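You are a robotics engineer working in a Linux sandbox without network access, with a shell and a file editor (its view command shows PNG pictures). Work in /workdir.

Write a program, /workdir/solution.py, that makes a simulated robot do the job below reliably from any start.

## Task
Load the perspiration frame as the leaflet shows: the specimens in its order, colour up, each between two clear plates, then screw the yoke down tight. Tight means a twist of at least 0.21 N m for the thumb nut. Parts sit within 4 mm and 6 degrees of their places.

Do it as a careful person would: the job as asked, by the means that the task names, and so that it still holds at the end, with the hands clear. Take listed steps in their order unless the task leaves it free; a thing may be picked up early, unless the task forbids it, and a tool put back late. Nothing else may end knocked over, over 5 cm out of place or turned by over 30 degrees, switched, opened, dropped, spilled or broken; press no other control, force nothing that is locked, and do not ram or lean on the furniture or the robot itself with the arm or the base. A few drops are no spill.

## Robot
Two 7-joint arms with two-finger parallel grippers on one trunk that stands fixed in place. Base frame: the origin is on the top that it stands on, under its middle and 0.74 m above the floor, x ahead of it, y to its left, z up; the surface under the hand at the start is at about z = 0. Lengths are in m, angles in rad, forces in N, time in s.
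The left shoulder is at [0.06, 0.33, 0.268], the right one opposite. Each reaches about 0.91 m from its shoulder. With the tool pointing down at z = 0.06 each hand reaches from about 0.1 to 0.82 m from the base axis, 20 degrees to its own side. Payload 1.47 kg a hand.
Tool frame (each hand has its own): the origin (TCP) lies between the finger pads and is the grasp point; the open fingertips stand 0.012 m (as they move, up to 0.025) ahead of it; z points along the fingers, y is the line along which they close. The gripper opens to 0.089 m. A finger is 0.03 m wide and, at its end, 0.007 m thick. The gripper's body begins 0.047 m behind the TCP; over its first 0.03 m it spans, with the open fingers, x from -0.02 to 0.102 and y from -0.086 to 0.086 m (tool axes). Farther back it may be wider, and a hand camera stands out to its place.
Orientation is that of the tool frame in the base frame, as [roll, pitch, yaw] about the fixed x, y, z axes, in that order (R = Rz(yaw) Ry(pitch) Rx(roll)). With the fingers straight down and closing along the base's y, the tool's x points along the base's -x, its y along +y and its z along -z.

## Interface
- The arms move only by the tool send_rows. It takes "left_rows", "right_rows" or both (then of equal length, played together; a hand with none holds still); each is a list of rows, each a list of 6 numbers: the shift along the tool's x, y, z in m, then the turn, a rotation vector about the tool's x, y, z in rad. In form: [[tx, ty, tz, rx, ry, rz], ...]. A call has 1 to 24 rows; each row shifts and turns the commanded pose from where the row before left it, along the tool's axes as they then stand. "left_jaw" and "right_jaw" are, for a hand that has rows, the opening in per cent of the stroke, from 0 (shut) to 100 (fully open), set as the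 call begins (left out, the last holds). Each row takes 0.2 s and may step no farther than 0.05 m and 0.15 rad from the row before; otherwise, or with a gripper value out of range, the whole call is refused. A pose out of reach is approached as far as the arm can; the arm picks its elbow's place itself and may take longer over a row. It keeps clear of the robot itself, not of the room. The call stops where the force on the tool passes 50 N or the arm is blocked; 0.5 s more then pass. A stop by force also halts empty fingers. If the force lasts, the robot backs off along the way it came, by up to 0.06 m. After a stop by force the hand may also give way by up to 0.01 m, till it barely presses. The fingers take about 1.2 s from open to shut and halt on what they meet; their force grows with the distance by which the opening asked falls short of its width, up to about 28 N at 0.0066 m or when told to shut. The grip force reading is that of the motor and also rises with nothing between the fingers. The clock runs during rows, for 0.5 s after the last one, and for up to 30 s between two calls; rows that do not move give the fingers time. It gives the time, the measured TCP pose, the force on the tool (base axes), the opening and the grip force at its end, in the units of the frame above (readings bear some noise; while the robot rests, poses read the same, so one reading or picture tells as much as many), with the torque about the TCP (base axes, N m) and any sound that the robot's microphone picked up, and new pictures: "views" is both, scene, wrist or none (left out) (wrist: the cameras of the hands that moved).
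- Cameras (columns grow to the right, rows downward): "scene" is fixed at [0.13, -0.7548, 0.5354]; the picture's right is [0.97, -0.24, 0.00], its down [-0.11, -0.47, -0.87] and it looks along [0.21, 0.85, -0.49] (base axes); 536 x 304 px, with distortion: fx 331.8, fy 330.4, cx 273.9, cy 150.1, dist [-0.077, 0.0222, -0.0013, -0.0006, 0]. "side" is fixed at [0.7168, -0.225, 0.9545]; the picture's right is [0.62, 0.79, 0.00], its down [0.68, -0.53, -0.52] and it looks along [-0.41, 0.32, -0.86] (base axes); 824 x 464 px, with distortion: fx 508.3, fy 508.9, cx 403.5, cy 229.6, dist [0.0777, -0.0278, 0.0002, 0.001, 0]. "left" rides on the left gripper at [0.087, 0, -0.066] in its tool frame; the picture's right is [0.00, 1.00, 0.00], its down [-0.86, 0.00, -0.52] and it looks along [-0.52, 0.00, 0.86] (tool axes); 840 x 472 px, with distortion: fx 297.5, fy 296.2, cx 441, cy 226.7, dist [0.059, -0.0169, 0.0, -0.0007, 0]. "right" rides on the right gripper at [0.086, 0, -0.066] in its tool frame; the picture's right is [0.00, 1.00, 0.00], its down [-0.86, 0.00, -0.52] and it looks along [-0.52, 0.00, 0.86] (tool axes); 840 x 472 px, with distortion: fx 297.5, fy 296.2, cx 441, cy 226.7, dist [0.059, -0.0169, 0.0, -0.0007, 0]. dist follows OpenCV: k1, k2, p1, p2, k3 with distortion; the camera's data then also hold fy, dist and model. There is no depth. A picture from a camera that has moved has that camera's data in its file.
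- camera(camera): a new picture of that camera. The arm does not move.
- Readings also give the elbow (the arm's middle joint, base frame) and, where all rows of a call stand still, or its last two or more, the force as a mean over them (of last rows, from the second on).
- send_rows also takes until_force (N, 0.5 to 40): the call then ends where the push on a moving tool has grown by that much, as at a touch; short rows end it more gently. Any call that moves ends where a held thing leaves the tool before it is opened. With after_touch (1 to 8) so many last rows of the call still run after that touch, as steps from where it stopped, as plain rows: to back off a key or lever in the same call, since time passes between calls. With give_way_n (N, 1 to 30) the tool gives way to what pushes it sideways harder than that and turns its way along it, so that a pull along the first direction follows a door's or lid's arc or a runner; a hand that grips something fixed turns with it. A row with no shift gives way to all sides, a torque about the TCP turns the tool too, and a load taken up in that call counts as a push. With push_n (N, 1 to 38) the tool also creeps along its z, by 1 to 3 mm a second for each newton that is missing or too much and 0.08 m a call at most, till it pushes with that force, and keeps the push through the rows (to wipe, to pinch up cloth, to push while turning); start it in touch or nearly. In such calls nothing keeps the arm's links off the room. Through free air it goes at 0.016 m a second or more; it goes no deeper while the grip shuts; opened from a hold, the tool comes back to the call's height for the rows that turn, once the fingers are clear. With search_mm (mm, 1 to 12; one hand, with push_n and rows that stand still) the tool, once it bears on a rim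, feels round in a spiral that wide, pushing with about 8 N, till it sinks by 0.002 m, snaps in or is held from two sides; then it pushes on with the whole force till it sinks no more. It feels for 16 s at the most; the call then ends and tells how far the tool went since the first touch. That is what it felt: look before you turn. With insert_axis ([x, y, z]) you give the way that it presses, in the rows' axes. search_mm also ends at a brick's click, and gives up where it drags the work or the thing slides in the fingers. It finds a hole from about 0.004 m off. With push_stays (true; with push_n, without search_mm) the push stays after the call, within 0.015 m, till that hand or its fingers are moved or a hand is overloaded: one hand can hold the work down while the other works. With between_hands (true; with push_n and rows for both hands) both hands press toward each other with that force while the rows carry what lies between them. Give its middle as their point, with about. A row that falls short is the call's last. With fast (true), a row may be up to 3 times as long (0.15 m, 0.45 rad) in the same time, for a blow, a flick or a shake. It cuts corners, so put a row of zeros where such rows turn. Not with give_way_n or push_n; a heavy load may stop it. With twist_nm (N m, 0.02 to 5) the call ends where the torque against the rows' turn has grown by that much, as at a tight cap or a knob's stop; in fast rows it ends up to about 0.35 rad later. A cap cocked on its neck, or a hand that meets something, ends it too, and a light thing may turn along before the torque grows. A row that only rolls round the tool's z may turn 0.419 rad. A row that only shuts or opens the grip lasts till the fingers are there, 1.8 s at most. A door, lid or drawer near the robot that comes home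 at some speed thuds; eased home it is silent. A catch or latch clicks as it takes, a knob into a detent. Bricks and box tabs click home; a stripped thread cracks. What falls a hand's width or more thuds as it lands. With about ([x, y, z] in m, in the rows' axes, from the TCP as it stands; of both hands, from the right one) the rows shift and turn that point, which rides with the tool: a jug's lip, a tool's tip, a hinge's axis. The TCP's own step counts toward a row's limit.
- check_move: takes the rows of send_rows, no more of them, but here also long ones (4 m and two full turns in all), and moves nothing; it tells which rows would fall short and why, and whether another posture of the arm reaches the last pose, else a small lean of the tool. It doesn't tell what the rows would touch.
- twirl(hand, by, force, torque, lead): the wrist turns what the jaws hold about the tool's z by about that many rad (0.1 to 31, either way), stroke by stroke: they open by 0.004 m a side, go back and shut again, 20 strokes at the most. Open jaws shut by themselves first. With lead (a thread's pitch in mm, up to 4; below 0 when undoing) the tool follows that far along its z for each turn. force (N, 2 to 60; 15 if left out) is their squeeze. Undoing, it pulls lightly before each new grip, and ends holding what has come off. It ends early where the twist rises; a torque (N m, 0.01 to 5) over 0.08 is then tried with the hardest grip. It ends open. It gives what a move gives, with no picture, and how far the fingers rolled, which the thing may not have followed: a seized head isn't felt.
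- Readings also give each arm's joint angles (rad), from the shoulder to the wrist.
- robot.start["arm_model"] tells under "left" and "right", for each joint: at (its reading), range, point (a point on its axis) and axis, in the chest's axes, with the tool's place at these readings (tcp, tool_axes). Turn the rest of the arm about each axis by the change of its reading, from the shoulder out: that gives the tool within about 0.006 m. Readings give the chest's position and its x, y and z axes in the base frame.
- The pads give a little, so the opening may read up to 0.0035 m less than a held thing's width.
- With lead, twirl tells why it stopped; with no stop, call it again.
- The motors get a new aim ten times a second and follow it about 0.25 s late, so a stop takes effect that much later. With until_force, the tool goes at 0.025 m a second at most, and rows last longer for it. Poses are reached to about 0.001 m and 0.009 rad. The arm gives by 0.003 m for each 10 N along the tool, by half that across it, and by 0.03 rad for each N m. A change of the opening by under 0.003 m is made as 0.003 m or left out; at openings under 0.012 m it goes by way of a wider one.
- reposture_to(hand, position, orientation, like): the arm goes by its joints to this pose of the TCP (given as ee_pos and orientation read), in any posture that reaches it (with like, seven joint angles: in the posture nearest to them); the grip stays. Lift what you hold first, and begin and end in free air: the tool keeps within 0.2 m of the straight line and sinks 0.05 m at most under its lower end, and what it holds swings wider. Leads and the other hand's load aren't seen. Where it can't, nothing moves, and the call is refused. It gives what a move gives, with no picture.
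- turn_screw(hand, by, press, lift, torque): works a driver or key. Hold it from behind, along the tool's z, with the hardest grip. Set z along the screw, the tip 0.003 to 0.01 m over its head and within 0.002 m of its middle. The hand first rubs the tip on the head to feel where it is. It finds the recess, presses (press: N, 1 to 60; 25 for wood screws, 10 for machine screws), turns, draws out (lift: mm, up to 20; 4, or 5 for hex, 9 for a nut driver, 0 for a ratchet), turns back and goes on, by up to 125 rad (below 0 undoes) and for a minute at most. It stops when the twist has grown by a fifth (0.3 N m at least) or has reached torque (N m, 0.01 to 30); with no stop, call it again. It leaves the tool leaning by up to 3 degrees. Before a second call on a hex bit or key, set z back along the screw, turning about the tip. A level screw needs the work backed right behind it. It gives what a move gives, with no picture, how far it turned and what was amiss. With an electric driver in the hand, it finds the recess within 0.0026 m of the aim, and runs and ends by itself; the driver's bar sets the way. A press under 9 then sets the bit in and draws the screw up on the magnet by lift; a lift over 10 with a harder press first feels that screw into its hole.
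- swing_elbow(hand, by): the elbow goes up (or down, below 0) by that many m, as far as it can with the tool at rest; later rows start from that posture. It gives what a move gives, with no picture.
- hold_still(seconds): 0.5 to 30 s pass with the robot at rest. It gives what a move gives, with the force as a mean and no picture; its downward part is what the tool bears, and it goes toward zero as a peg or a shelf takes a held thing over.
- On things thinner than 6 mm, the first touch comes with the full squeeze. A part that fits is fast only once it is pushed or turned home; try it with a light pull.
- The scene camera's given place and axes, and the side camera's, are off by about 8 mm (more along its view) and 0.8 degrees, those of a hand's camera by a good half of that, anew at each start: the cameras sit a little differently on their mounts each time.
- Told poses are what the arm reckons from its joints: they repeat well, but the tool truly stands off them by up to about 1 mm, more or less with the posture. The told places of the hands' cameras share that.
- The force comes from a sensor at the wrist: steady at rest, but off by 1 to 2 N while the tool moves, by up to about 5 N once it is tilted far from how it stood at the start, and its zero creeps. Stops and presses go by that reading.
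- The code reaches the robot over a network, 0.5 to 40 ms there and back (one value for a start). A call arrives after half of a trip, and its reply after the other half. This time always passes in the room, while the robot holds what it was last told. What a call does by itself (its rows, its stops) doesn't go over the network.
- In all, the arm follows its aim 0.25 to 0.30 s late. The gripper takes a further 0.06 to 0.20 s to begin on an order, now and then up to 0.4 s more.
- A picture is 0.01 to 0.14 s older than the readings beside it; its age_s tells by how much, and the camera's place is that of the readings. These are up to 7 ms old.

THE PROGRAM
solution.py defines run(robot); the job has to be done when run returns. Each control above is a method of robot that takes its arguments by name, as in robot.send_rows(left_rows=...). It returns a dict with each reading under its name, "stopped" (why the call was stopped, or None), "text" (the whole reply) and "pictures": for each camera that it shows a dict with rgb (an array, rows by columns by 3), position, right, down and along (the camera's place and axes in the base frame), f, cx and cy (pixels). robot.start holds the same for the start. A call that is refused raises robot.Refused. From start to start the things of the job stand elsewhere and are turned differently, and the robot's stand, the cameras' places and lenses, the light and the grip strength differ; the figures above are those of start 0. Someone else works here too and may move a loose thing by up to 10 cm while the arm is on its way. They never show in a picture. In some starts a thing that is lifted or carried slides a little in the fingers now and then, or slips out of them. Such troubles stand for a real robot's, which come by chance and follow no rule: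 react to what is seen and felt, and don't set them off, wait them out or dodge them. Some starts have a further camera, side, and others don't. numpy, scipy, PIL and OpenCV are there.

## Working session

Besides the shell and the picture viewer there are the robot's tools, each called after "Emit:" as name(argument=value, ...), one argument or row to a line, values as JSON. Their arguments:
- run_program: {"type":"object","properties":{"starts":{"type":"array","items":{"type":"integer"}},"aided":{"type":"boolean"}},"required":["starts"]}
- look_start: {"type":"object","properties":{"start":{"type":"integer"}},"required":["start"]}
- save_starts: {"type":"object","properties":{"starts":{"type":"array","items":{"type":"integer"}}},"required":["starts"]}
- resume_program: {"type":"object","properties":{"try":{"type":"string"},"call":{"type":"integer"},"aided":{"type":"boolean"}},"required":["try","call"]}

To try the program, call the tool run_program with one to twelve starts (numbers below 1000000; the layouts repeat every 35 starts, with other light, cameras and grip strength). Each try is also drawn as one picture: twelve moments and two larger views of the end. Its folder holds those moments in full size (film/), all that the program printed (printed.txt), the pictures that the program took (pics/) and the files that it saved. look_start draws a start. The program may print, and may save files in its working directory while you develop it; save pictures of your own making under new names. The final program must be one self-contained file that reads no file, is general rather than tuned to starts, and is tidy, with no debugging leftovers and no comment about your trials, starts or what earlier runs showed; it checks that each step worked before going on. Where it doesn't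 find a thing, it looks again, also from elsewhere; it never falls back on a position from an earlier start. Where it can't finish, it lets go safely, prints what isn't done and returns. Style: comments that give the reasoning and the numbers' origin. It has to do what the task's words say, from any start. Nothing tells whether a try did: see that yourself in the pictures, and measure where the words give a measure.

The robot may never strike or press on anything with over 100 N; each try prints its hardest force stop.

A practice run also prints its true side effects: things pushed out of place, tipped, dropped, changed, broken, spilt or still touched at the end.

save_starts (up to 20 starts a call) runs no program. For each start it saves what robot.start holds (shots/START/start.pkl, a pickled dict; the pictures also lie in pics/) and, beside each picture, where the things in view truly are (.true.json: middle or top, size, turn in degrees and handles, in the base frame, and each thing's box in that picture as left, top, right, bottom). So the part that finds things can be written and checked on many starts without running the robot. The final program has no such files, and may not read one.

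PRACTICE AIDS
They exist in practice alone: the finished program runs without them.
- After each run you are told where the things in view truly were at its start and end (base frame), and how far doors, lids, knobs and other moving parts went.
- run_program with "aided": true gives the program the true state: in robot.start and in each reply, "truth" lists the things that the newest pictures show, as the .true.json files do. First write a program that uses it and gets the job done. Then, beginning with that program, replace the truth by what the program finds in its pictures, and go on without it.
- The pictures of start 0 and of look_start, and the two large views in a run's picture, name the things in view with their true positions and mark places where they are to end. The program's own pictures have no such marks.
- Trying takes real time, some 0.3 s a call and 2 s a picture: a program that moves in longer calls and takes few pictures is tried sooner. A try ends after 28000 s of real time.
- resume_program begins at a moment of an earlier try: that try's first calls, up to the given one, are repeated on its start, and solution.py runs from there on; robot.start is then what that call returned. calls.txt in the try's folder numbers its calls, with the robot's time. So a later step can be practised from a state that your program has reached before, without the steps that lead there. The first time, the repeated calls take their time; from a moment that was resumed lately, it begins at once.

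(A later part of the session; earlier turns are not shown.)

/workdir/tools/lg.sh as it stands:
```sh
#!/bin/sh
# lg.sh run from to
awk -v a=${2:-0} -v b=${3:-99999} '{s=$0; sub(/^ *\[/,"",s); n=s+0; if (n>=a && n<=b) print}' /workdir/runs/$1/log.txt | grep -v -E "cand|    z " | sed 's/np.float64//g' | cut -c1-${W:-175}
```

View /workdir/runs/051_start145/film.png

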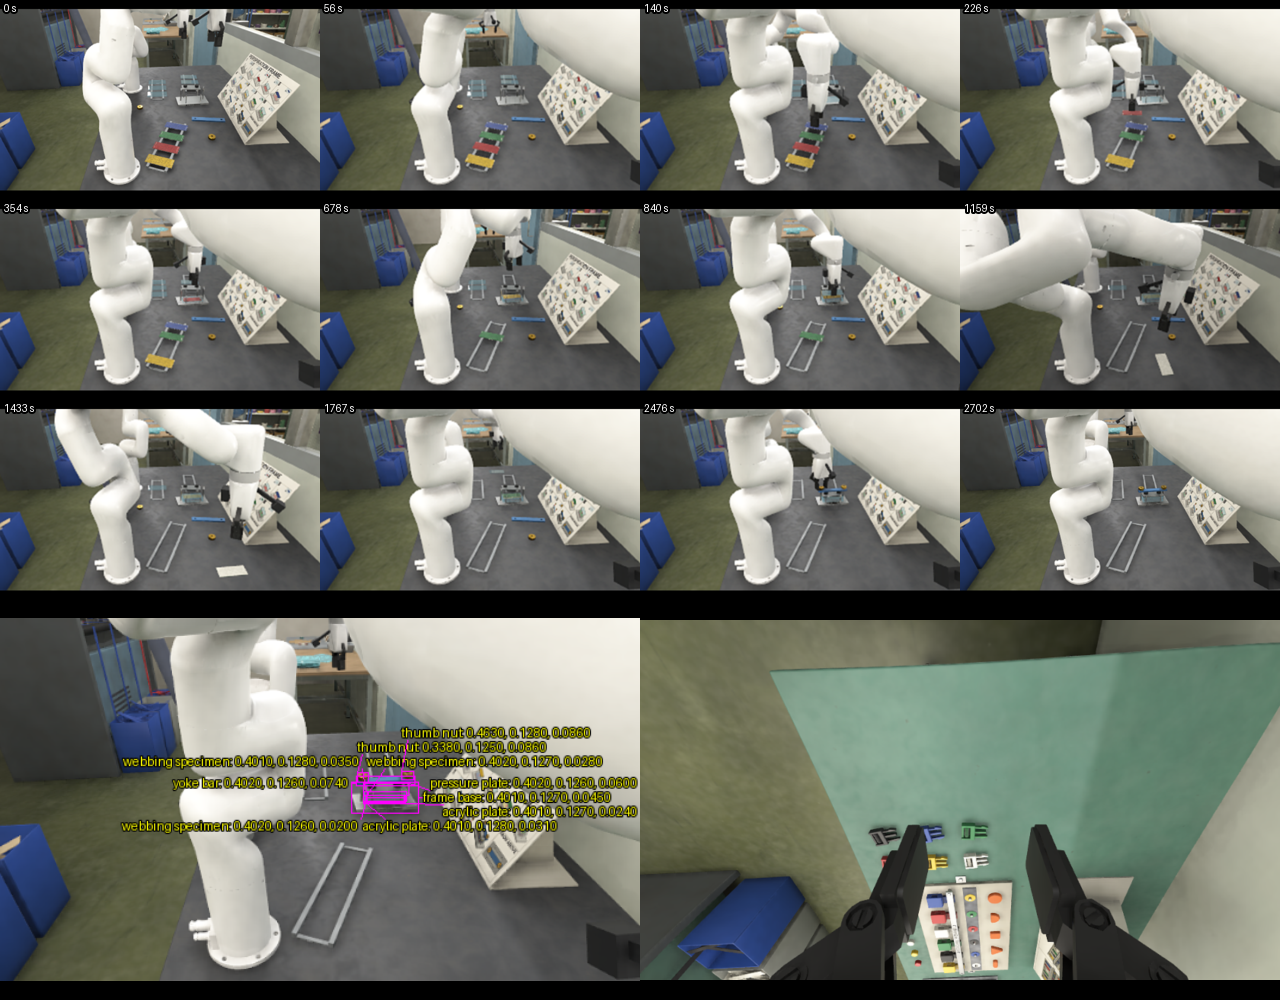

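```bash
cd /workdir; grep -E "^(53[3-9]|54[0-7]) " runs/051_start142/trace.txt | cut -c1-260; W=160 tools/lg.sh 051_start142 562 600 | grep -v "check:\|cand" | head -20; grep -h "NOTE" runs/051_*/log.txt | sed 's/^[^N]*NOTE //' | cut -c1-22 | tr -d '0-9.[]-' | sort | uniq -c | sort -rn | head -30
```

```text
534 send r 6 {'until_force': 12} t833.5 [221.2 298.1  59. ] [-0.6 -0.6 -1.4] gap 72.1 [ 0.85  1.1   0.62  1.03 -0.09  1.31 -1.92] 
536 send r 3 {} t834.8 [218.7 298.5  53.2] [-0.6 -0.6 -1.3] gap 72.1 [ 0.85  1.1   0.62  1.04 -0.09  1.29 -1.92] 
537 send r 9 {'until_force': 3.5} t837.1 [207.  298.6  32.5] [-0.7 -0.8 -1.6] gap 72.1 [ 0.85  1.12  0.61  1.09 -0.09  1.23 -1.92] 
538 send r 1 {'right_jaw': 56.24290597275541} t839.0 [207.2 298.8  33. ] [-1.1 -1.  -0.6] gap 58.0 [ 0.85  1.11  0.62  1.09 -0.09  1.23 -1.92] 
539 send r 6 {} t840.1 [229.4 292.8 111. ] [-0.7 -0.7 -1.9] gap 58.0 [ 0.82  1.03  0.64  1.02 -0.07  1.39 -1.91] 
540 send r 5 {} t840.9 [229.  292.9 110.2] [-0.7 -0.4 -2. ] gap 58.0 [ 0.82  1.03  0.64  1.02 -0.07  1.39 -1.91] 
541 send r 24 {'until_force': 3.5} t846.1 [228.1 293.5  33. ] [-0.7 -0.5 -0.9] gap 58.0 [ 0.83  1.13  0.62  1.06 -0.1   1.25 -1.95] stopped in row 23 (right hand): the forc
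542 send r 6 {'until_force': 3.5} t847.2 [229.5 293.1  33.1] [-0.5 -0.9 -0.7] gap 58.0 [ 0.83  1.13  0.62  1.06 -0.1   1.26 -1.95] stopped in row 3 (right hand): the force
543 send r 1 {'right_jaw': 80.98987626546682} t848.4 [229.4 293.1  33. ] [-0.8 -0.7 -1.5] gap 72.1 [ 0.83  1.13  0.62  1.06 -0.1   1.26 -1.95] 
544 send r 6 {} t850.1 [279.6 272.1 140.4] [-0.8 -0.6 -1.5] gap 72.1 [ 0.77  1.02  0.64  0.92 -0.08  1.51 -1.96] 
546 send r 11 {'right_jaw': 100.0} t853.8 [261.9 272.1 292.4] [-0.5 -0.5 -0.8] gap 88.7 [ 0.96  0.82  0.58  0.73 -0.27  1.73 -1.95] 
[562]   frame 0.96 [-2.5  2.1 -3.1 -0. ] | true [ 2.9 -1.3] foot 3.1 yaw -0.0 tilt 0
[562]   RECOVER clear plate 2.65 [179.8  69.9  14.2] [-0. -2.] | true [ 0.3 -0.1] foot 0.9 yaw 0.5 tilt 0
[565]   frame 0.99 [ 2.6 -1.9  3.4  0. ] | true [0.3 0.6] foot -0.3 yaw -0.0 tilt 0
[565] LAY clear plate
[565]   holds [((2.57), [3.142, 0.0, 0.0, -0.0, 0.0]), ((2.55), [0.0, 0.0, 0.0, -0.0, 0.0]), ((2.48), [0.0, 0.014, 0.0, -0.0, 0.0])]
[574]   low True [-0.2  0.2 -1.8  0.   0.2  0.2]
[581]   NOTE set aside [299.7  54.    0.8] 0.0233
[583]   holds [((2.5), [0.0, 0.0, -0.0, -0.0, 0.0]), ((2.5), [3.142, 0.0, -0.0, -0.0, 0.0]), ((2.35), [0.0, 0.014, -0.0, -0.0, 0.0])]
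[586]   size clear plate [1.] [ 0.2 -0.6  0.5 -0.1  0.1 -0.8] | true [ 0.5 -0.5] foot -0.5 yaw 0.4 tilt 0
[589]   size clear plate [0.94] [ 0.1  0.2  0.5 -0.3  0.  -0. ] | true [ 0.4 -0.7] foot -0.5 yaw 0.5 tilt 0
[594]   low True [ 0.4 -0.5  1.2 -0.1 -0.2 -0.2]
     22 set aside   
     12 set aside  
     10 the clear plate has sl
      8 turn over   
      8 fell in | true  
      6 the red specimen has s
      6 pull clear    
      5 gap     
      4 the yellow specimen ha
      4 shove yellow specimen 
      4 gap      
      3 the green specimen has
      3 slide yellow specimen 
      3 set aside    
      3 look again thumb nut
      2 stand     
      2 slide red specimen Tru
      2 shove red specimen  
      2 shove clear plate 
      2 look again yoke
      2 look again pressure pl
      2 fell in | true    
      1 turn over    
      1 turn over  
      1 the right hand falls s
      1 the pressure plate has
      1 the blue specimen has 
      1 shove green specimen 
      1 shove clear plate  
      1 shove blue specimen  
```

Emit:
run_program(
  starts=[152,153,154,155,156,157,158,159,160,161,162,163],
  aided=true,
)

```text
start 152: the program ran to its end; ended at 2219 s after 1198 calls; force stops 0; side effects: none; picture: runs/052_start152/film.png
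truly, at the start (base frame, m): frame base middle [0.24, 0.117, 0.045], turned 165.0 degrees; acrylic plate middle [0.206, 0.346, 0.015], turned 12.0 degrees; webbing specimen middle [0.202, -0.151, 0.013], turned -6.0 degrees; acrylic plate middle [0.187, 0.434, 0.015], turned 12.0 degrees; webbing specimen middle [0.216, -0.006, 0.013], turned -6.0 degrees; acrylic plate middle [0.167, 0.522, 0.015], turned 12.0 degrees; webbing specimen middle [0.195, -0.224, 0.013], turned -6.0 degrees; acrylic plate middle [0.44, 0.308, 0.015], turned 2.0 degrees; webbing specimen middle [0.209, -0.078, 0.013], turned -6.0 degrees; acrylic plate middle [0.437, 0.398, 0.015], turned 2.0 degrees; pressure plate middle [0.443, 0.218, 0.023], turned 2.0 degrees; yoke bar middle [0.428, -0.213, 0.004], turned 21.0 degrees; thumb nut middle [0.427, -0.021, 0.008], turned 137.0 degrees; thumb nut middle [0.484, -0.096, 0.008], turned -132.0 degrees; leaflet middle [0.627, 0.025, 0.133], turned -88.0 degrees; plate rest middle [0.187, 0.434, 0.006], turned -78.0 degrees
truly, at the end (base frame, m): frame base middle [0.24, 0.117, 0.045], turned 165.0 degrees; acrylic plate middle [0.24, 0.117, 0.046], turned 165.0 degrees; webbing specimen middle [0.241, 0.116, 0.02], turned -15.0 degrees; acrylic plate middle [0.24, 0.117, 0.039], turned -15.0 degrees; webbing specimen middle [0.242, 0.116, 0.028], turned -15.0 degrees; acrylic plate middle [0.241, 0.116, 0.031], turned -15.0 degrees; webbing specimen middle [0.241, 0.116, 0.035], turned -16.0 degrees; acrylic plate middle [0.241, 0.116, 0.016], turned -15.0 degrees; webbing specimen middle [0.241, 0.117, 0.042], turned -15.0 degrees; acrylic plate middle [0.241, 0.116, 0.024], turned -15.0 degrees; pressure plate middle [0.24,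 0.117, 0.059], turned -15.0 degrees; yoke bar middle [0.241, 0.117, 0.074], turned -15.0 degrees; thumb nut middle [0.18, 0.134, 0.086], turned -14.0 degrees; thumb nut middle [0.301, 0.101, 0.086], turned -179.0 degrees
the yellow specimen has slipped out of the fingers; looking again
the clear plate has slipped out of the fingers; looking again
the clear plate has slipped out of the fingers; looking again
the clear plate has slipped out of the fingers; looking again
the thumb nut has slipped out of the fingers; looking again
the thumb nut has slipped out of the fingers; looking again
the thumb nut has slipped out of the fingers; looking again
the nut doesn't go onto its stud; looking again
the thumb nut has slipped out of the fingers; looking again
DONE
real 1556

start 153: the program ran to its end; ended at 2406 s after 1317 calls; force stops 0; side effects: none; picture: runs/052_start153/film.png
truly, at the start (base frame, m): frame base middle [0.252, 0.138, 0.045], turned -168.0 degrees; acrylic plate middle [0.231, 0.292, 0.015], turned -8.0 degrees; webbing specimen middle [0.285, -0.211, 0.013], turned 0.0 degrees; acrylic plate middle [0.243, 0.381, 0.015], turned -8.0 degrees; webbing specimen middle [0.285, -0.065, 0.013], turned 0.0 degrees; acrylic plate middle [0.255, 0.471, 0.015], turned -8.0 degrees; webbing specimen middle [0.285, -0.284, 0.013], turned 0.0 degrees; acrylic plate middle [0.442, 0.322, 0.015], turned -4.0 degrees; webbing specimen middle [0.285, -0.138, 0.013], turned 0.0 degrees; acrylic plate middle [0.448, 0.412, 0.015], turned -4.0 degrees; pressure plate middle [0.437, 0.233, 0.023], turned -4.0 degrees; yoke bar middle [0.367, -0.206, 0.004], turned -91.0 degrees; thumb nut middle [0.539, -0.244, 0.008], turned -123.0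 degrees; thumb nut middle [0.106, -0.211, 0.008], turned -71.0 degrees; plate rest middle [0.442, 0.322, 0.006], turned -94.0 degrees; plate rest middle [0.243, 0.381, 0.006], turned -98.0 degrees
truly, at the end (base frame, m): frame base middle [0.252, 0.138, 0.045], turned -168.0 degrees; acrylic plate middle [0.251, 0.138, 0.031], turned 12.0 degrees; acrylic plate middle [0.252, 0.138, 0.046], turned -168.0 degrees; webbing specimen middle [0.252, 0.138, 0.028], turned 12.0 degrees; acrylic plate middle [0.252, 0.137, 0.039], turned -168.0 degrees; acrylic plate middle [0.253, 0.138, 0.024], turned -168.0 degrees; webbing specimen middle [0.252, 0.137, 0.042], turned 12.0 degrees; acrylic plate middle [0.252, 0.138, 0.016], turned 12.0 degrees; pressure plate middle [0.252, 0.138, 0.06], turned 12.0 degrees; yoke bar middle [0.252, 0.138, 0.074], turned 12.0 degrees; thumb nut middle [0.313, 0.15, 0.086], turned -127.0 degrees; thumb nut middle [0.191, 0.125, 0.086], turned 41.0 degrees
the red specimen has slipped out of the fingers; looking again
a red specimen can't be picked up; looking again
the yellow specimen has slipped out of the fingers; looking again
the yellow specimen has slipped out of the fingers; looking again
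the yellow specimen has slipped out of the fingers; looking again
the yellow specimen has slipped out of the fingers; looking again
DONE
real 1641

start 154: the program ran to its end; ended at 1518 s after 832 calls; force stops 0; side effects: none; picture: runs/052_start154/film.png
truly, at the start (base frame, m): frame base middle [0.254, 0.097, 0.045], turned -135.0 degrees; acrylic plate middle [0.228, 0.32, 0.015], turned 14.0 degrees; webbing specimen middle [0.341, -0.214, 0.013], turned -22.0 degrees; acrylic plate middle [0.207, 0.408, 0.015], turned 14.0 degrees; webbing specimen middle [0.395, -0.078, 0.013], turned -22.0 degrees; acrylic plate middle [0.186, 0.495, 0.015], turned 14.0 degrees; webbing specimen middle [0.314, -0.282, 0.013], turned -22.0 degrees; acrylic plate middle [0.453, 0.388, 0.015], turned -7.0 degrees; webbing specimen middle [0.368, -0.146, 0.013], turned -22.0 degrees; acrylic plate middle [0.465, 0.477, 0.015], turned -7.0 degrees; pressure plate middle [0.442, 0.298, 0.023], turned -7.0 degrees; yoke bar middle [0.419, 0.079, 0.004], turned -60.0 degrees; thumb nut middle [0.191, -0.068, 0.008], turned 96.0 degrees; thumb nut middle [0.131, -0.177, 0.008], turned -113.0 degrees; plate rest middle [0.453, 0.388, 0.006], turned -97.0 degrees; leaflet middle [0.621, -0.049, 0.133], turned -79.0 degrees
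truly, at the end (base frame, m): frame base middle [0.254, 0.097, 0.045], turned -135.0 degrees; acrylic plate middle [0.254, 0.096, 0.039], turned 46.0 degrees; webbing specimen middle [0.255, 0.096, 0.02], turned 45.0 degrees; acrylic plate middle [0.256, 0.097, 0.046], turned -134.0 degrees; webbing specimen middle [0.255, 0.097, 0.028], turned 45.0 degrees; acrylic plate middle [0.255, 0.098, 0.031], turned -136.0 degrees; webbing specimen middle [0.255, 0.097, 0.035], turned -134.0 degrees; acrylic plate middle [0.256, 0.097, 0.024], turned -135.0 degrees; webbing specimen middle [0.254, 0.096, 0.042], turned 45.0 degrees; acrylic plate middle [0.256, 0.097, 0.016], turned -135.0 degrees; pressure plate middle [0.255, 0.097, 0.06], turned -135.0 degrees; yoke bar middle [0.255, 0.097, 0.075], turned -134.0 degrees; thumb nut middle [0.298, 0.141, 0.087], turned 13.0 degrees; thumb nut middle [0.211, 0.052, 0.087], turned 74.0 degrees
DONE
real 1031

start 155: the program ran to its end; ended at 1496 s after 809 calls; force stops 0; side effects: none; picture: runs/052_start155/film.png
truly, at the start (base frame, m): frame base middle [0.181, 0.148, 0.045], turned 159.0 degrees; acrylic plate middle [0.188, 0.343, 0.015], turned -4.0 degrees; webbing specimen middle [0.184, -0.153, 0.013], turned -21.0 degrees; acrylic plate middle [0.194, 0.433, 0.015], turned -4.0 degrees; webbing specimen middle [0.236, -0.016, 0.013], turned -21.0 degrees; acrylic plate middle [0.201, 0.522, 0.015], turned -4.0 degrees; webbing specimen middle [0.159, -0.221, 0.013], turned -21.0 degrees; acrylic plate middle [0.453, 0.453, 0.015], turned 12.0 degrees; webbing specimen middle [0.21, -0.085, 0.013], turned -21.0 degrees; acrylic plate middle [0.433, 0.541, 0.015], turned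 12.0 degrees; pressure plate middle [0.472, 0.365, 0.023], turned 12.0 degrees; yoke bar middle [0.45, 0.064, 0.004], turned -74.0 degrees; thumb nut middle [0.365, -0.221, 0.008], turned 147.0 degrees; thumb nut middle [0.458, 0.239, 0.008], turned -40.0 degrees; plate rest middle [0.453, 0.453, 0.006], turned -78.0 degrees; leaflet middle [0.646, 0.058, 0.133], turned -92.0 degrees
truly, at the end (base frame, m): frame base middle [0.248, 0.113, 0.045], turned 153.0 degrees; acrylic plate middle [0.249, 0.113, 0.046], turned 153.0 degrees; webbing specimen middle [0.249, 0.114, 0.02], turned -27.0 degrees; acrylic plate middle [0.248, 0.114, 0.039], turned 153.0 degrees; webbing specimen middle [0.249, 0.113, 0.028], turned -27.0 degrees; acrylic plate middle [0.249, 0.113, 0.031], turned -27.0 degrees; webbing specimen middle [0.248, 0.112, 0.035], turned -27.0 degrees; acrylic plate middle [0.248, 0.113, 0.024], turned -27.0 degrees; webbing specimen middle [0.249, 0.113, 0.042], turned -27.0 degrees; acrylic plate middle [0.249, 0.114, 0.016], turned -27.0 degrees; pressure plate middle [0.248, 0.113, 0.06], turned -27.0 degrees; yoke bar middle [0.248, 0.113, 0.074], turned -27.0 degrees; thumb nut middle [0.304, 0.085, 0.086], turned -10.0 degrees; thumb nut middle [0.193, 0.142, 0.086], turned -149.0 degrees; plate rest middle [0.453, 0.453, 0.006], turned -78.0 degrees
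the clear plate has slipped out of the fingers; looking again
the clear plate has slipped out of the fingers; looking again
the clear plate has slipped out of the fingers; looking again
DONE
real 1008

start 156: the program ran to its end; ended at 1464 s after 791 calls; force stops 0; side effects: none; picture: runs/052_start156/film.png
truly, at the start (base frame, m): frame base middle [0.293, 0.195, 0.045], turned -54.0 degrees; acrylic plate middle [0.209, 0.404, 0.015], turned -3.0 degrees; webbing specimen middle [0.233, -0.131, 0.013], turned -18.0 degrees; acrylic plate middle [0.213, 0.494, 0.015], turned -3.0 degrees; webbing specimen middle [0.277, 0.008, 0.013], turned -18.0 degrees; acrylic plate middle [0.218, 0.584, 0.015], turned -3.0 degrees; webbing specimen middle [0.21, -0.201, 0.013], turned -18.0 degrees; acrylic plate middle [0.454, 0.474, 0.015], turned -13.0 degrees; webbing specimen middle [0.255, -0.062, 0.013], turned -18.0 degrees; acrylic plate middle [0.474, 0.562, 0.015], turned -13.0 degrees; pressure plate middle [0.434, 0.387, 0.023], turned -13.0 degrees; yoke bar middle [0.096, -0.175, 0.004], turned -105.0 degrees; thumb nut middle [0.45, -0.04, 0.008], turned 113.0 degrees; thumb nut middle [0.38, -0.028, 0.008], turned -173.0 degrees; leaflet middle [0.654, 0.113, 0.133], turned -91.0 degrees; plate rest middle [0.213, 0.494, 0.006], turned -93.0 degrees
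truly, at the end (base frame, m): frame base middle [0.293, 0.195, 0.045], turned -54.0 degrees; acrylic plate middle [0.294, 0.194, 0.046], turned -53.0 degrees; webbing specimen middle [0.294, 0.194, 0.02], turned 127.0 degrees; acrylic plate middle [0.294, 0.195, 0.039], turned -54.0 degrees; webbing specimen middle [0.293, 0.195, 0.028], turned 127.0 degrees; acrylic plate middle [0.293, 0.195, 0.031], turned -54.0 degrees; webbing specimen middle [0.293, 0.195, 0.035], turned 127.0 degrees; acrylic plate middle [0.293, 0.194, 0.024], turned -53.0 degrees; webbing specimen middle [0.294, 0.194, 0.042], turned -53.0 degrees; acrylic plate middle [0.293, 0.194, 0.016], turned -53.0 degrees; pressure plate middle [0.294, 0.195, 0.06], turned -53.0 degrees; yoke bar middle [0.293, 0.195, 0.074], turned -54.0 degrees; thumb nut middle [0.33, 0.144, 0.086], turned -103.0 degrees; thumb nut middle [0.256, 0.245, 0.086], turned -147.0 degrees; plate rest middle [0.213, 0.494, 0.006], turned -93.0 degrees; plate rest middle [0.454, 0.474, 0.006], turned -103.0 degrees
the clear plate has slipped out of the fingers; looking again
the pressure plate has slipped out of the fingers; looking again
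DONE
real 1066

start 157: the program ran to its end; ended at 1493 s after 796 calls; force stops 0; side effects: none; picture: runs/052_start157/film.png
truly, at the start (base frame, m): frame base middle [0.315, 0.193, 0.045], turned 73.0 degrees; acrylic plate middle [0.208, 0.416, 0.015], turned -27.0 degrees; webbing specimen middle [0.311, -0.122, 0.013], turned -7.0 degrees; acrylic plate middle [0.25, 0.496, 0.015], turned -27.0 degrees; webbing specimen middle [0.328, 0.023, 0.013], turned -7.0 degrees; acrylic plate middle [0.291, 0.576, 0.015], turned -27.0 degrees; webbing specimen middle [0.302, -0.194, 0.013], turned -7.0 degrees; acrylic plate middle [0.444, 0.516, 0.015], turned 1.0 degrees; webbing specimen middle [0.319, -0.049, 0.013], turned -7.0 degrees; acrylic plate middle [0.443, 0.606, 0.015], turned 1.0 degrees; pressure plate middle [0.445, 0.426, 0.023], turned 1.0 degrees; yoke bar middle [0.443, 0.012, 0.004], turned -112.0 degrees; thumb nut middle [0.479, 0.169, 0.008], turned -25.0 degrees; thumb nut middle [0.221, 0.057, 0.008], turned -94.0 degrees; plate rest middle [0.444, 0.516, 0.006], turned -89.0 degrees; plate rest middle [0.25, 0.496, 0.006], turned -117.0 degrees
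truly, at the end (base frame, m): frame base middle [0.314, 0.193, 0.045], turned 73.0 degrees; acrylic plate middle [0.315, 0.193, 0.046], turned -108.0 degrees; webbing specimen middle [0.315, 0.191, 0.02], turned 73.0 degrees; acrylic plate middle [0.314, 0.192, 0.039], turned -108.0 degrees; webbing specimen middle [0.315, 0.192, 0.028], turned 73.0 degrees; acrylic plate middle [0.315, 0.193, 0.031], turned -108.0 degrees; webbing specimen middle [0.314, 0.192, 0.035], turned 73.0 degrees; acrylic plate middle [0.315, 0.192, 0.024], turned -107.0 degrees; acrylic plate middle [0.315, 0.192, 0.016], turned -107.0 degrees; pressure plate middle [0.315, 0.193, 0.06], turned -107.0 degrees; yoke bar middle [0.315, 0.194, 0.074], turned -108.0 degrees; thumb nut middle [0.333, 0.253, 0.086], turned -75.0 degrees; thumb nut middle [0.296, 0.133, 0.086], turned 79.0 degrees; plate rest middle [0.444, 0.516, 0.006], turned -89.0 degrees; plate rest middle [0.25, 0.496, 0.006], turned -117.0 degrees
the red specimen has slipped out of the fingers; looking again
the clear plate has slipped out of the fingers; looking again
DONE
real 1019

start 158: the program ran to its end; ended at 1199 s after 629 calls; force stops 0; side effects: none; picture: runs/052_start158/film.png
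truly, at the start (base frame, m): frame base middle [0.376, 0.197, 0.045], turned -12.0 degrees; acrylic plate middle [0.283, 0.379, 0.015], turned 9.0 degrees; webbing specimen middle [0.205, -0.125, 0.013], turned -16.0 degrees; acrylic plate middle [0.269, 0.468, 0.015], turned 9.0 degrees; webbing specimen middle [0.247, 0.015, 0.013], turned -16.0 degrees; acrylic plate middle [0.256, 0.557, 0.015], turned 9.0 degrees; webbing specimen middle [0.185, -0.195, 0.013], turned -16.0 degrees; acrylic plate middle [0.455, 0.456, 0.015], turned 17.0 degrees; webbing specimen middle [0.226, -0.055, 0.013], turned -16.0 degrees; acrylic plate middle [0.428, 0.542, 0.015], turned 17.0 degrees; pressure plate middle [0.498, 0.369, 0.023], turned -165.0 degrees; yoke bar middle [0.403, -0.133, 0.004], turned -65.0 degrees; thumb nut middle [0.387, 0.09, 0.008], turned 94.0 degrees; thumb nut middle [0.494, -0.103, 0.008], turned 8.0 degrees; leaflet middle [0.651, 0.08, 0.133], turned -89.0 degrees; plate rest middle [0.216, -0.091, 0.006], turned -106.0 degrees
truly, at the end (base frame, m): frame base middle [0.376, 0.197, 0.045], turned -12.0 degrees; acrylic plate middle [0.377, 0.198, 0.046], turned -12.0 degrees; webbing specimen middle [0.377, 0.196, 0.02], turned 168.0 degrees; acrylic plate middle [0.377, 0.198, 0.039], turned -12.0 degrees; webbing specimen middle [0.377, 0.197, 0.028], turned 168.0 degrees; acrylic plate middle [0.377, 0.197, 0.031], turned 168.0 degrees; webbing specimen middle [0.377, 0.197, 0.035], turned 167.0 degrees; acrylic plate middle [0.377, 0.197, 0.024], turned -12.0 degrees; webbing specimen middle [0.377, 0.197, 0.042], turned 168.0 degrees; acrylic plate middle [0.377, 0.196, 0.016], turned -12.0 degrees; pressure plate middle [0.376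, 0.197, 0.06], turned 168.0 degrees; yoke bar middle [0.377, 0.198, 0.074], turned -12.0 degrees; thumb nut middle [0.315, 0.211, 0.086], turned 47.0 degrees; thumb nut middle [0.438, 0.184, 0.086], turned -134.0 degrees; plate rest middle [0.269, 0.468, 0.006], turned -81.0 degrees; plate rest middle [0.455, 0.456, 0.006], turned -73.0 degrees
the clear plate has slipped out of the fingers; looking again
DONE
real 816

start 159: the program ran to its end; ended at 1406 s after 756 calls; force stops 0; side effects: none; picture: runs/052_start159/film.png
truly, at the start (base frame, m): frame base middle [0.284, 0.243, 0.045], turned 77.0 degrees; acrylic plate middle [0.192, 0.411, 0.015], turned 7.0 degrees; webbing specimen middle [0.22, -0.052, 0.013], turned -15.0 degrees; acrylic plate middle [0.181, 0.501, 0.015], turned 7.0 degrees; webbing specimen middle [0.258, 0.089, 0.013], turned -15.0 degrees; acrylic plate middle [0.169, 0.59, 0.015], turned 7.0 degrees; webbing specimen middle [0.201, -0.122, 0.013], turned -15.0 degrees; acrylic plate middle [0.465, 0.535, 0.015], turned -9.0 degrees; webbing specimen middle [0.239, 0.019, 0.013], turned -15.0 degrees; acrylic plate middle [0.48, 0.624, 0.015], turned -9.0 degrees; pressure plate middle [0.45, 0.446, 0.023], turned -9.0 degrees; yoke bar middle [0.437, -0.05, 0.004], turned 104.0 degrees; thumb nut middle [0.467, 0.356, 0.008], turned 16.0 degrees; thumb nut middle [0.382, 0.172, 0.008], turned -94.0 degrees; leaflet middle [0.649, 0.191, 0.133], turned -92.0 degrees; plate rest middle [0.465, 0.535, 0.006], turned -99.0 degrees
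truly, at the end (base frame, m): frame base middle [0.284, 0.244, 0.045], turned 77.0 degrees; acrylic plate middle [0.284, 0.243, 0.039], turned -103.0 degrees; webbing specimen middle [0.284, 0.243, 0.02], turned 77.0 degrees; acrylic plate middle [0.285, 0.243, 0.031], turned -103.0 degrees; webbing specimen middle [0.284, 0.244, 0.028], turned 76.0 degrees; acrylic plate middle [0.283, 0.243, 0.024], turned -103.0 degrees; webbing specimen middle [0.285, 0.243, 0.035], turned 76.0 degrees; acrylic plate middle [0.283, 0.243, 0.016], turned -103.0 degrees; webbing specimen middle [0.284, 0.243, 0.042], turned 76.0 degrees; acrylic plate middle [0.284, 0.243, 0.046], turned -103.0 degrees; pressure plate middle [0.285, 0.243, 0.06], turned -103.0 degrees; yoke bar middle [0.285, 0.244, 0.074], turned 77.0 degrees; thumb nut middle [0.298, 0.304, 0.086], turned 111.0 degrees; thumb nut middle [0.27, 0.183, 0.087], turned 73.0 degrees; plate rest middle [0.465, 0.535, 0.006], turned -99.0 degrees; plate rest middle [0.181, 0.501, 0.006], turned -83.0 degrees
DONE
real 994

start 160: the program ran to its end; ended at 1295 s after 693 calls; force stops 0; side effects: none; picture: runs/052_start160/film.png
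truly, at the start (base frame, m): frame base middle [0.332, -0.208, 0.045], turned 21.0 degrees; acrylic plate middle [0.197, -0.035, 0.015], turned 6.0 degrees; webbing specimen middle [0.326, -0.52, 0.013], turned 3.0 degrees; acrylic plate middle [0.188, 0.055, 0.015], turned 6.0 degrees; webbing specimen middle [0.319, -0.374, 0.013], turned 3.0 degrees; acrylic plate middle [0.179, 0.144, 0.015], turned 6.0 degrees; webbing specimen middle [0.329, -0.593, 0.013], turned 3.0 degrees; acrylic plate middle [0.429, 0.124, 0.015], turned -7.0 degrees; webbing specimen middle [0.322, -0.447, 0.013], turned 3.0 degrees; acrylic plate middle [0.441, 0.213, 0.015], turned -7.0 degrees; pressure plate middle [0.426, 0.04, 0.023], turned 178.0 degrees; yoke bar middle [0.166, -0.464, 0.004], turned 70.0 degrees; thumb nut middle [0.433, -0.318, 0.008], turned -101.0 degrees; thumb nut middle [0.413, -0.382, 0.008], turned 153.0 degrees; plate rest middle [0.429, 0.124, 0.006], turned -97.0 degrees; leaflet middle [0.636, -0.236, 0.133], turned -87.0 degrees
truly, at the end (base frame, m): frame base middle [0.332, -0.208, 0.045], turned 21.0 degrees; acrylic plate middle [0.332, -0.208, 0.024], turned -159.0 degrees; webbing specimen middle [0.333, -0.207, 0.02], turned 21.0 degrees; acrylic plate middle [0.333, -0.208, 0.016], turned -160.0 degrees; webbing specimen middle [0.332, -0.207, 0.028], turned 20.0 degrees; acrylic plate middle [0.332, -0.208, 0.046], turned 21.0 degrees; webbing specimen middle [0.332, -0.208, 0.035], turned 21.0 degrees; acrylic plate middle [0.332, -0.208, 0.031], turned -159.0 degrees; webbing specimen middle [0.332, -0.208, 0.042], turned 21.0 degrees; acrylic plate middle [0.331, -0.207, 0.039], turned 21.0 degrees; pressure plate middle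 [0.332, -0.208, 0.06], turned -159.0 degrees; yoke bar middle [0.332, -0.208, 0.075], turned 21.0 degrees; thumb nut middle [0.39, -0.186, 0.087], turned 33.0 degrees; thumb nut middle [0.273, -0.23, 0.086], turned 127.0 degrees; plate rest middle [0.324, -0.484, 0.006], turned -87.0 degrees
the red specimen has slipped out of the fingers; looking again
the clear plate has slipped out of the fingers; looking again
DONE
real 879

start 161: the program ran to its end; ended at 1730 s after 892 calls; force stops 0; side effects: none; picture: runs/052_start161/film.png
truly, at the start (base frame, m): frame base middle [0.239, 0.262, 0.045], turned -72.0 degrees; acrylic plate middle [0.197, 0.446, 0.015], turned -13.0 degrees; webbing specimen middle [0.38, -0.04, 0.013], turned -3.0 degrees; acrylic plate middle [0.217, 0.533, 0.015], turned -13.0 degrees; webbing specimen middle [0.388, 0.106, 0.013], turned -3.0 degrees; acrylic plate middle [0.237, 0.621, 0.015], turned -13.0 degrees; webbing specimen middle [0.375, -0.113, 0.013], turned -3.0 degrees; acrylic plate middle [0.443, 0.497, 0.015], turned -6.0 degrees; webbing specimen middle [0.384, 0.033, 0.013], turned -3.0 degrees; acrylic plate middle [0.452, 0.586, 0.015], turned -6.0 degrees; pressure plate middle [0.433, 0.407, 0.023], turned -6.0 degrees; yoke bar middle [0.367, 0.258, 0.004], turned 92.0 degrees; thumb nut middle [0.484, 0.195, 0.008], turned -31.0 degrees; thumb nut middle [0.541, -0.103, 0.008], turned 80.0 degrees; plate rest middle [0.382, -0.004, 0.006], turned -93.0 degrees; plate rest middle [0.443, 0.497, 0.006], turned -96.0 degrees
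truly, at the end (base frame, m): frame base middle [0.245, 0.13, 0.045], turned -86.0 degrees; acrylic plate middle [0.245, 0.13, 0.046], turned -86.0 degrees; webbing specimen middle [0.245, 0.131, 0.02], turned 95.0 degrees; acrylic plate middle [0.244, 0.129, 0.039], turned -86.0 degrees; webbing specimen middle [0.244, 0.128, 0.028], turned 95.0 degrees; acrylic plate middle [0.244, 0.129, 0.031], turned -86.0 degrees; webbing specimen middle [0.245, 0.131, 0.035], turned 95.0 degrees; acrylic plate middle [0.245, 0.13, 0.024], turned -86.0 degrees; webbing specimen middle [0.245, 0.13, 0.042], turned -86.0 degrees; acrylic plate middle [0.245, 0.13, 0.016], turned -86.0 degrees; pressure plate middle [0.245, 0.13, 0.06], turned -86.0 degrees; yoke bar middle [0.245, 0.131, 0.074], turned 94.0 degrees; thumb nut middle [0.24, 0.192, 0.086], turned 4.0 degrees; thumb nut middle [0.25, 0.068, 0.086], turned -84.0 degrees; plate rest middle [0.217, 0.533, 0.006], turned -103.0 degrees; plate rest middle [0.443, 0.497, 0.006], turned -96.0 degrees
the clear plate has slipped out of the fingers; looking again
the yellow specimen has slipped out of the fingers; looking again
the clear plate has slipped out of the fingers; looking again
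the green specimen has slipped out of the fingers; looking again
the green specimen has slipped out of the fingers; looking again
the clear plate has slipped out of the fingers; looking again
the clear plate has slipped out of the fingers; looking again
DONE
real 1165

start 162: the program ran to its end; ended at 1692 s after 832 calls; force stops 0; side effects: none; picture: runs/052_start162/film.png
truly, at the start (base frame, m): frame base middle [0.434, -0.002, 0.045], turned 3.0 degrees; acrylic plate middle [0.598, 0.173, 0.015], turned -88.0 degrees; webbing specimen middle [0.144, 0.15, 0.013], turned -65.0 degrees; acrylic plate middle [0.688, 0.176, 0.015], turned -88.0 degrees; webbing specimen middle [0.276, 0.213, 0.013], turned -65.0 degrees; acrylic plate middle [0.777, 0.18, 0.015], turned -88.0 degrees; webbing specimen middle [0.079, 0.118, 0.013], turned -65.0 degrees; acrylic plate middle [0.712, -0.112, 0.015], turned -100.0 degrees; webbing specimen middle [0.21, 0.181, 0.013], turned -65.0 degrees; acrylic plate middle [0.8, -0.127, 0.015], turned -100.0 degrees; pressure plate middle [0.623, -0.097, 0.023], turned -100.0 degrees; yoke bar middle [0.368, -0.132, 0.004], turned 23.0 degrees; thumb nut middle [0.211, -0.064, 0.008], turned 78.0 degrees; thumb nut middle [0.476, 0.115, 0.008], turned 47.0 degrees; leaflet middle [0.382, -0.306, 0.133], turned -178.0 degrees; plate rest middle [0.177, 0.165, 0.006], turned -155.0 degrees
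truly, at the end (base frame, m): frame base middle [0.433, -0.001, 0.045], turned 3.0 degrees; acrylic plate middle [0.434, 0.0, 0.016], turned -177.0 degrees; webbing specimen middle [0.435, -0.001, 0.02], turned 3.0 degrees; acrylic plate middle [0.434, -0.001, 0.024], turned -178.0 degrees; webbing specimen middle [0.434, 0.0, 0.028], turned -177.0 degrees; acrylic plate middle [0.434, -0.002, 0.046], turned -177.0 degrees; webbing specimen middle [0.433, -0.001, 0.035], turned 4.0 degrees; acrylic plate middle [0.434, 0.0, 0.031], turned 3.0 degrees; webbing specimen middle [0.433, -0.001, 0.042], turned 3.0 degrees; acrylic plate middle [0.433, -0.001, 0.039], turned 2.0 degrees; pressure plate middle [0.434, -0.002, 0.059], turned 3.0 degrees; yoke bar middle [0.433, -0.001, 0.074], turned 3.0 degrees; thumb nut middle [0.371, -0.004, 0.086], turned -37.0 degrees; thumb nut middle [0.496, 0.002, 0.086], turned -39.0 degrees; leaflet middle [0.382, -0.306, 0.133], turned -178.0 degrees
the red specimen has slipped out of the fingers; looking again
the clear plate has slipped out of the fingers; looking again
the right hand finds no way there; looking again
the pressure plate has slipped out of the fingers; looking again
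the thumb nut has slipped out of the fingers; looking again
DONE
real 1166

start 163: the program ran to its end; ended at 1888 s after 1064 calls; force stops 0; side effects: none; picture: runs/052_start163/film.png
truly, at the start (base frame, m): frame base middle [0.233, 0.066, 0.045], turned 0.0 degrees; acrylic plate middle [0.248, 0.204, 0.015], turned 8.0 degrees; webbing specimen middle [0.241, -0.341, 0.013], turned 26.0 degrees; acrylic plate middle [0.235, 0.293, 0.015], turned 8.0 degrees; webbing specimen middle [0.177, -0.21, 0.013], turned 26.0 degrees; acrylic plate middle [0.222, 0.382, 0.015], turned 8.0 degrees; webbing specimen middle [0.273, -0.407, 0.013], turned 26.0 degrees; acrylic plate middle [0.465, 0.258, 0.015], turned 1.0 degrees; webbing specimen middle [0.209, -0.276, 0.013], turned 26.0 degrees; acrylic plate middle [0.463, 0.348, 0.015], turned 1.0 degrees; pressure plate middle [0.467, 0.168, 0.023], turned 1.0 degrees; yoke bar middle [0.429, -0.164, 0.004], turned 163.0 degrees; thumb nut middle [0.331, -0.087, 0.008], turned 130.0 degrees; thumb nut middle [0.363, -0.267, 0.008], turned 66.0 degrees; plate rest middle [0.465, 0.258, 0.006], turned -89.0 degrees; leaflet middle [0.646, -0.048, 0.133], turned -88.0 degrees
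truly, at the end (base frame, m): frame base middle [0.224, 0.072, 0.045], turned -3.0 degrees; acrylic plate middle [0.224, 0.072, 0.031], turned -3.0 degrees; webbing specimen middle [0.226, 0.07, 0.02], turned -4.0 degrees; acrylic plate middle [0.225, 0.072, 0.039], turned -3.0 degrees; webbing specimen middle [0.224, 0.069, 0.028], turned -4.0 degrees; acrylic plate middle [0.224, 0.071, 0.046], turned 176.0 degrees; webbing specimen middle [0.225, 0.071, 0.035], turned 177.0 degrees; acrylic plate middle [0.224, 0.072, 0.016], turned -3.0 degrees; webbing specimen middle [0.225, 0.069, 0.042], turned 176.0 degrees; acrylic plate middle [0.224, 0.071, 0.024], turned -3.0 degrees; pressure plate middle [0.222, 0.071, 0.06], turned -4.0 degrees; yoke bar middle [0.224, 0.071, 0.075], turned 176.0 degrees; thumb nut middle [0.286, 0.068, 0.087], turned 133.0 degrees; thumb nut middle [0.161, 0.075, 0.086], turned -151.0 degrees
the red specimen has slipped out of the fingers; looking again
the clear plate has slipped out of the fingers; looking again
the yellow specimen has slipped out of the fingers; looking again
the clear plate has slipped out of the fingers; looking again
the yoke has slipped out of the fingers; looking again
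the thumb nut has slipped out of the fingers; looking again
DONE
real 1244
```

```bash
cd /workdir; for s in 153 157; do grep -E "inspect|laid" runs/052_start$s/log.txt | cut -c1-150; echo; done; grep -n "can't be picked" runs/052_start153/log.txt | head -2; grep -n "doesn't go onto" runs/052_start152/log.txt | head -2; grep -n "finds no way" runs/052_start162/log.txt | head
```

```text
[80]   laid | true [-0.8 -0.3] foot 0.2 yaw -0.0 tilt 0
[521]   laid | true [-0.2 -2.3] foot 0.2 yaw 0.0 tilt 0
[522]   inspect 0.85 [ 0.1 -2.6 -0.2  0.   0.  -0.1] | true [0.  0.4] foot -0.0 yaw 0.1 tilt 0
[566]   laid | true [ 1.  -0.5] foot -0.4 yaw 0.2 tilt 0
[567]   inspect 0.85 [ 0.6 -2.7 -0.2  0.   0.   0. ] | true [-0.1  0.3] foot -0.2 yaw 0.1 tilt 0
[605]   laid | true [ 0.2 -0.2] foot -0.5 yaw 0.2 tilt 0
[606]   inspect 0.88 [ 1.  -0.3 -0.7  0.   0.   0.1] | true [-0.9 -0.2] foot 0.0 yaw 0.1 tilt 0
[665]   laid | true [ 0.1 -0.4] foot 1.0 yaw -0.2 tilt 0
[666]   inspect 0.88 [ 0.8 -0.4  0.1  0.   0.  -0.1] | true [ 0.9 -1.1] foot -0.1 yaw -0.0 tilt 0
[854]   laid NOTE fell in | true [ 0.6 -1.5] foot 0.2 yaw -1.2 tilt 0
[855]   inspect 0.85 [ 0.1 -0.2 -0.7  0.   0.  -0.5] | true [ 0.6 -1.2] foot 1.1 yaw -0.5 tilt 0
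[900]   laid | true [-0.7 -0. ] foot 0.4 yaw -0.1 tilt 0
[901]   inspect 0.9 [ 0.1 -0.1 -0.5  0.   0.  -0.7] | true [-0.8  0. ] foot 0.7 yaw -0.3 tilt 0
[930]   laid | true [ 0.3 -0.3] foot -0.0 yaw -0.1 tilt 0
[931]   inspect 0.9 [ 0.1 -0.2 -0.6  0.   0.   0.1] | true [-0.1  0.1] foot 0.4 yaw 0.0 tilt 0
[1004]   laid | true [0.1 0.5] foot -0.7 yaw 0.1 tilt 0
[1005]   inspect 0.98 [ 0.7 -0.3 -0.6  0.   0.   0.2] | true [ 0.2 -0.3] foot 0.1 yaw -0.0 tilt 0
[1045]   laid | true [-0.5  0.5] foot -0.3 yaw 0.1 tilt 0
[1074]   laid | true [-0.6  0.6] foot -0.3 yaw 0.0 tilt 0

[85]   laid | true [ 0.6 -0.6] foot 0.5 yaw -0.0 tilt 0
[169]   laid | true [-1.5 -0.4] foot 0.2 yaw 0.2 tilt 0
[170]   inspect 0.88 [-1.4 -0.4 -1.   0.   0.   0.1] | true [ 0.  -0.1] foot 0.8 yaw 0.0 tilt 0
[215]   laid | true [-0.4 -0.2] foot 0.8 yaw 0.1 tilt 0
[216]   inspect 0.85 [-1.7 -0.4 -1.3  0.   0.   0.2] | true [0.1 0.1] foot 1.3 yaw -0.1 tilt 0
[248]   laid | true [-1.2 -1.2] foot -0.3 yaw 0.2 tilt 0
[249]   inspect 0.85 [-0.8 -0.6 -1.1  0.   0.   0.3] | true [-0.5 -1. ] foot 0.4 yaw -0.2 tilt 0
[294]   laid | true [ 0.5 -0.9] foot 0.6 yaw -0.8 tilt 0
[295]   inspect 0.69 [-0.2 -0.7 -0.4  0.   0.   0. ] | true [-1.  -0.6] foot -0.3 yaw 0.1 tilt 0
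[325]   laid | true [-0.6 -0.1] foot 0.5 yaw 0.1 tilt 0
[326]   inspect 0.9 [-0.8 -0.2 -1.4  0.   0.   0.1] | true [0.6 0. ] foot 1.4 yaw 0.0 tilt 0
[369]   laid | true [-0.3  0. ] foot 0.0 yaw -0.9 tilt 0
[370]   inspect 0.85 [-1.  -0.1 -1.3  0.   0.   0.2] | true [0.3 0.3] foot 1.3 yaw -0.0 tilt 0
[399]   laid | true [-0.6 -0.3] foot -0.0 yaw 0.2 tilt 0
[400]   inspect 0.92 [-0.7 -0.1 -1.2  0.   0.   0.3] | true [0.3 0. ] foot 0.7 yaw -0.2 tilt 0
[579]   laid | true [ 0.5 -1. ] foot 0.1 yaw 0.1 tilt 0
[580]   inspect 0.85 [-1.2  0.2 -0.8  0.   0.   0.1] | true [ 0.4 -0.4] foot 0.6 yaw -0.2 tilt 0
[619]   laid | true [ 0.3 -0.7] foot 0.4 yaw -0.0 tilt 0
[645]   laid | true [ 0.9 -1.6] foot 5.5 yaw -0.1 tilt 0

265:[464]   NOTE a red specimen can't be picked up
328:[937]   NOTE the nut doesn't go onto its stud
114:[329]   NOTE the right hand finds no way there
```

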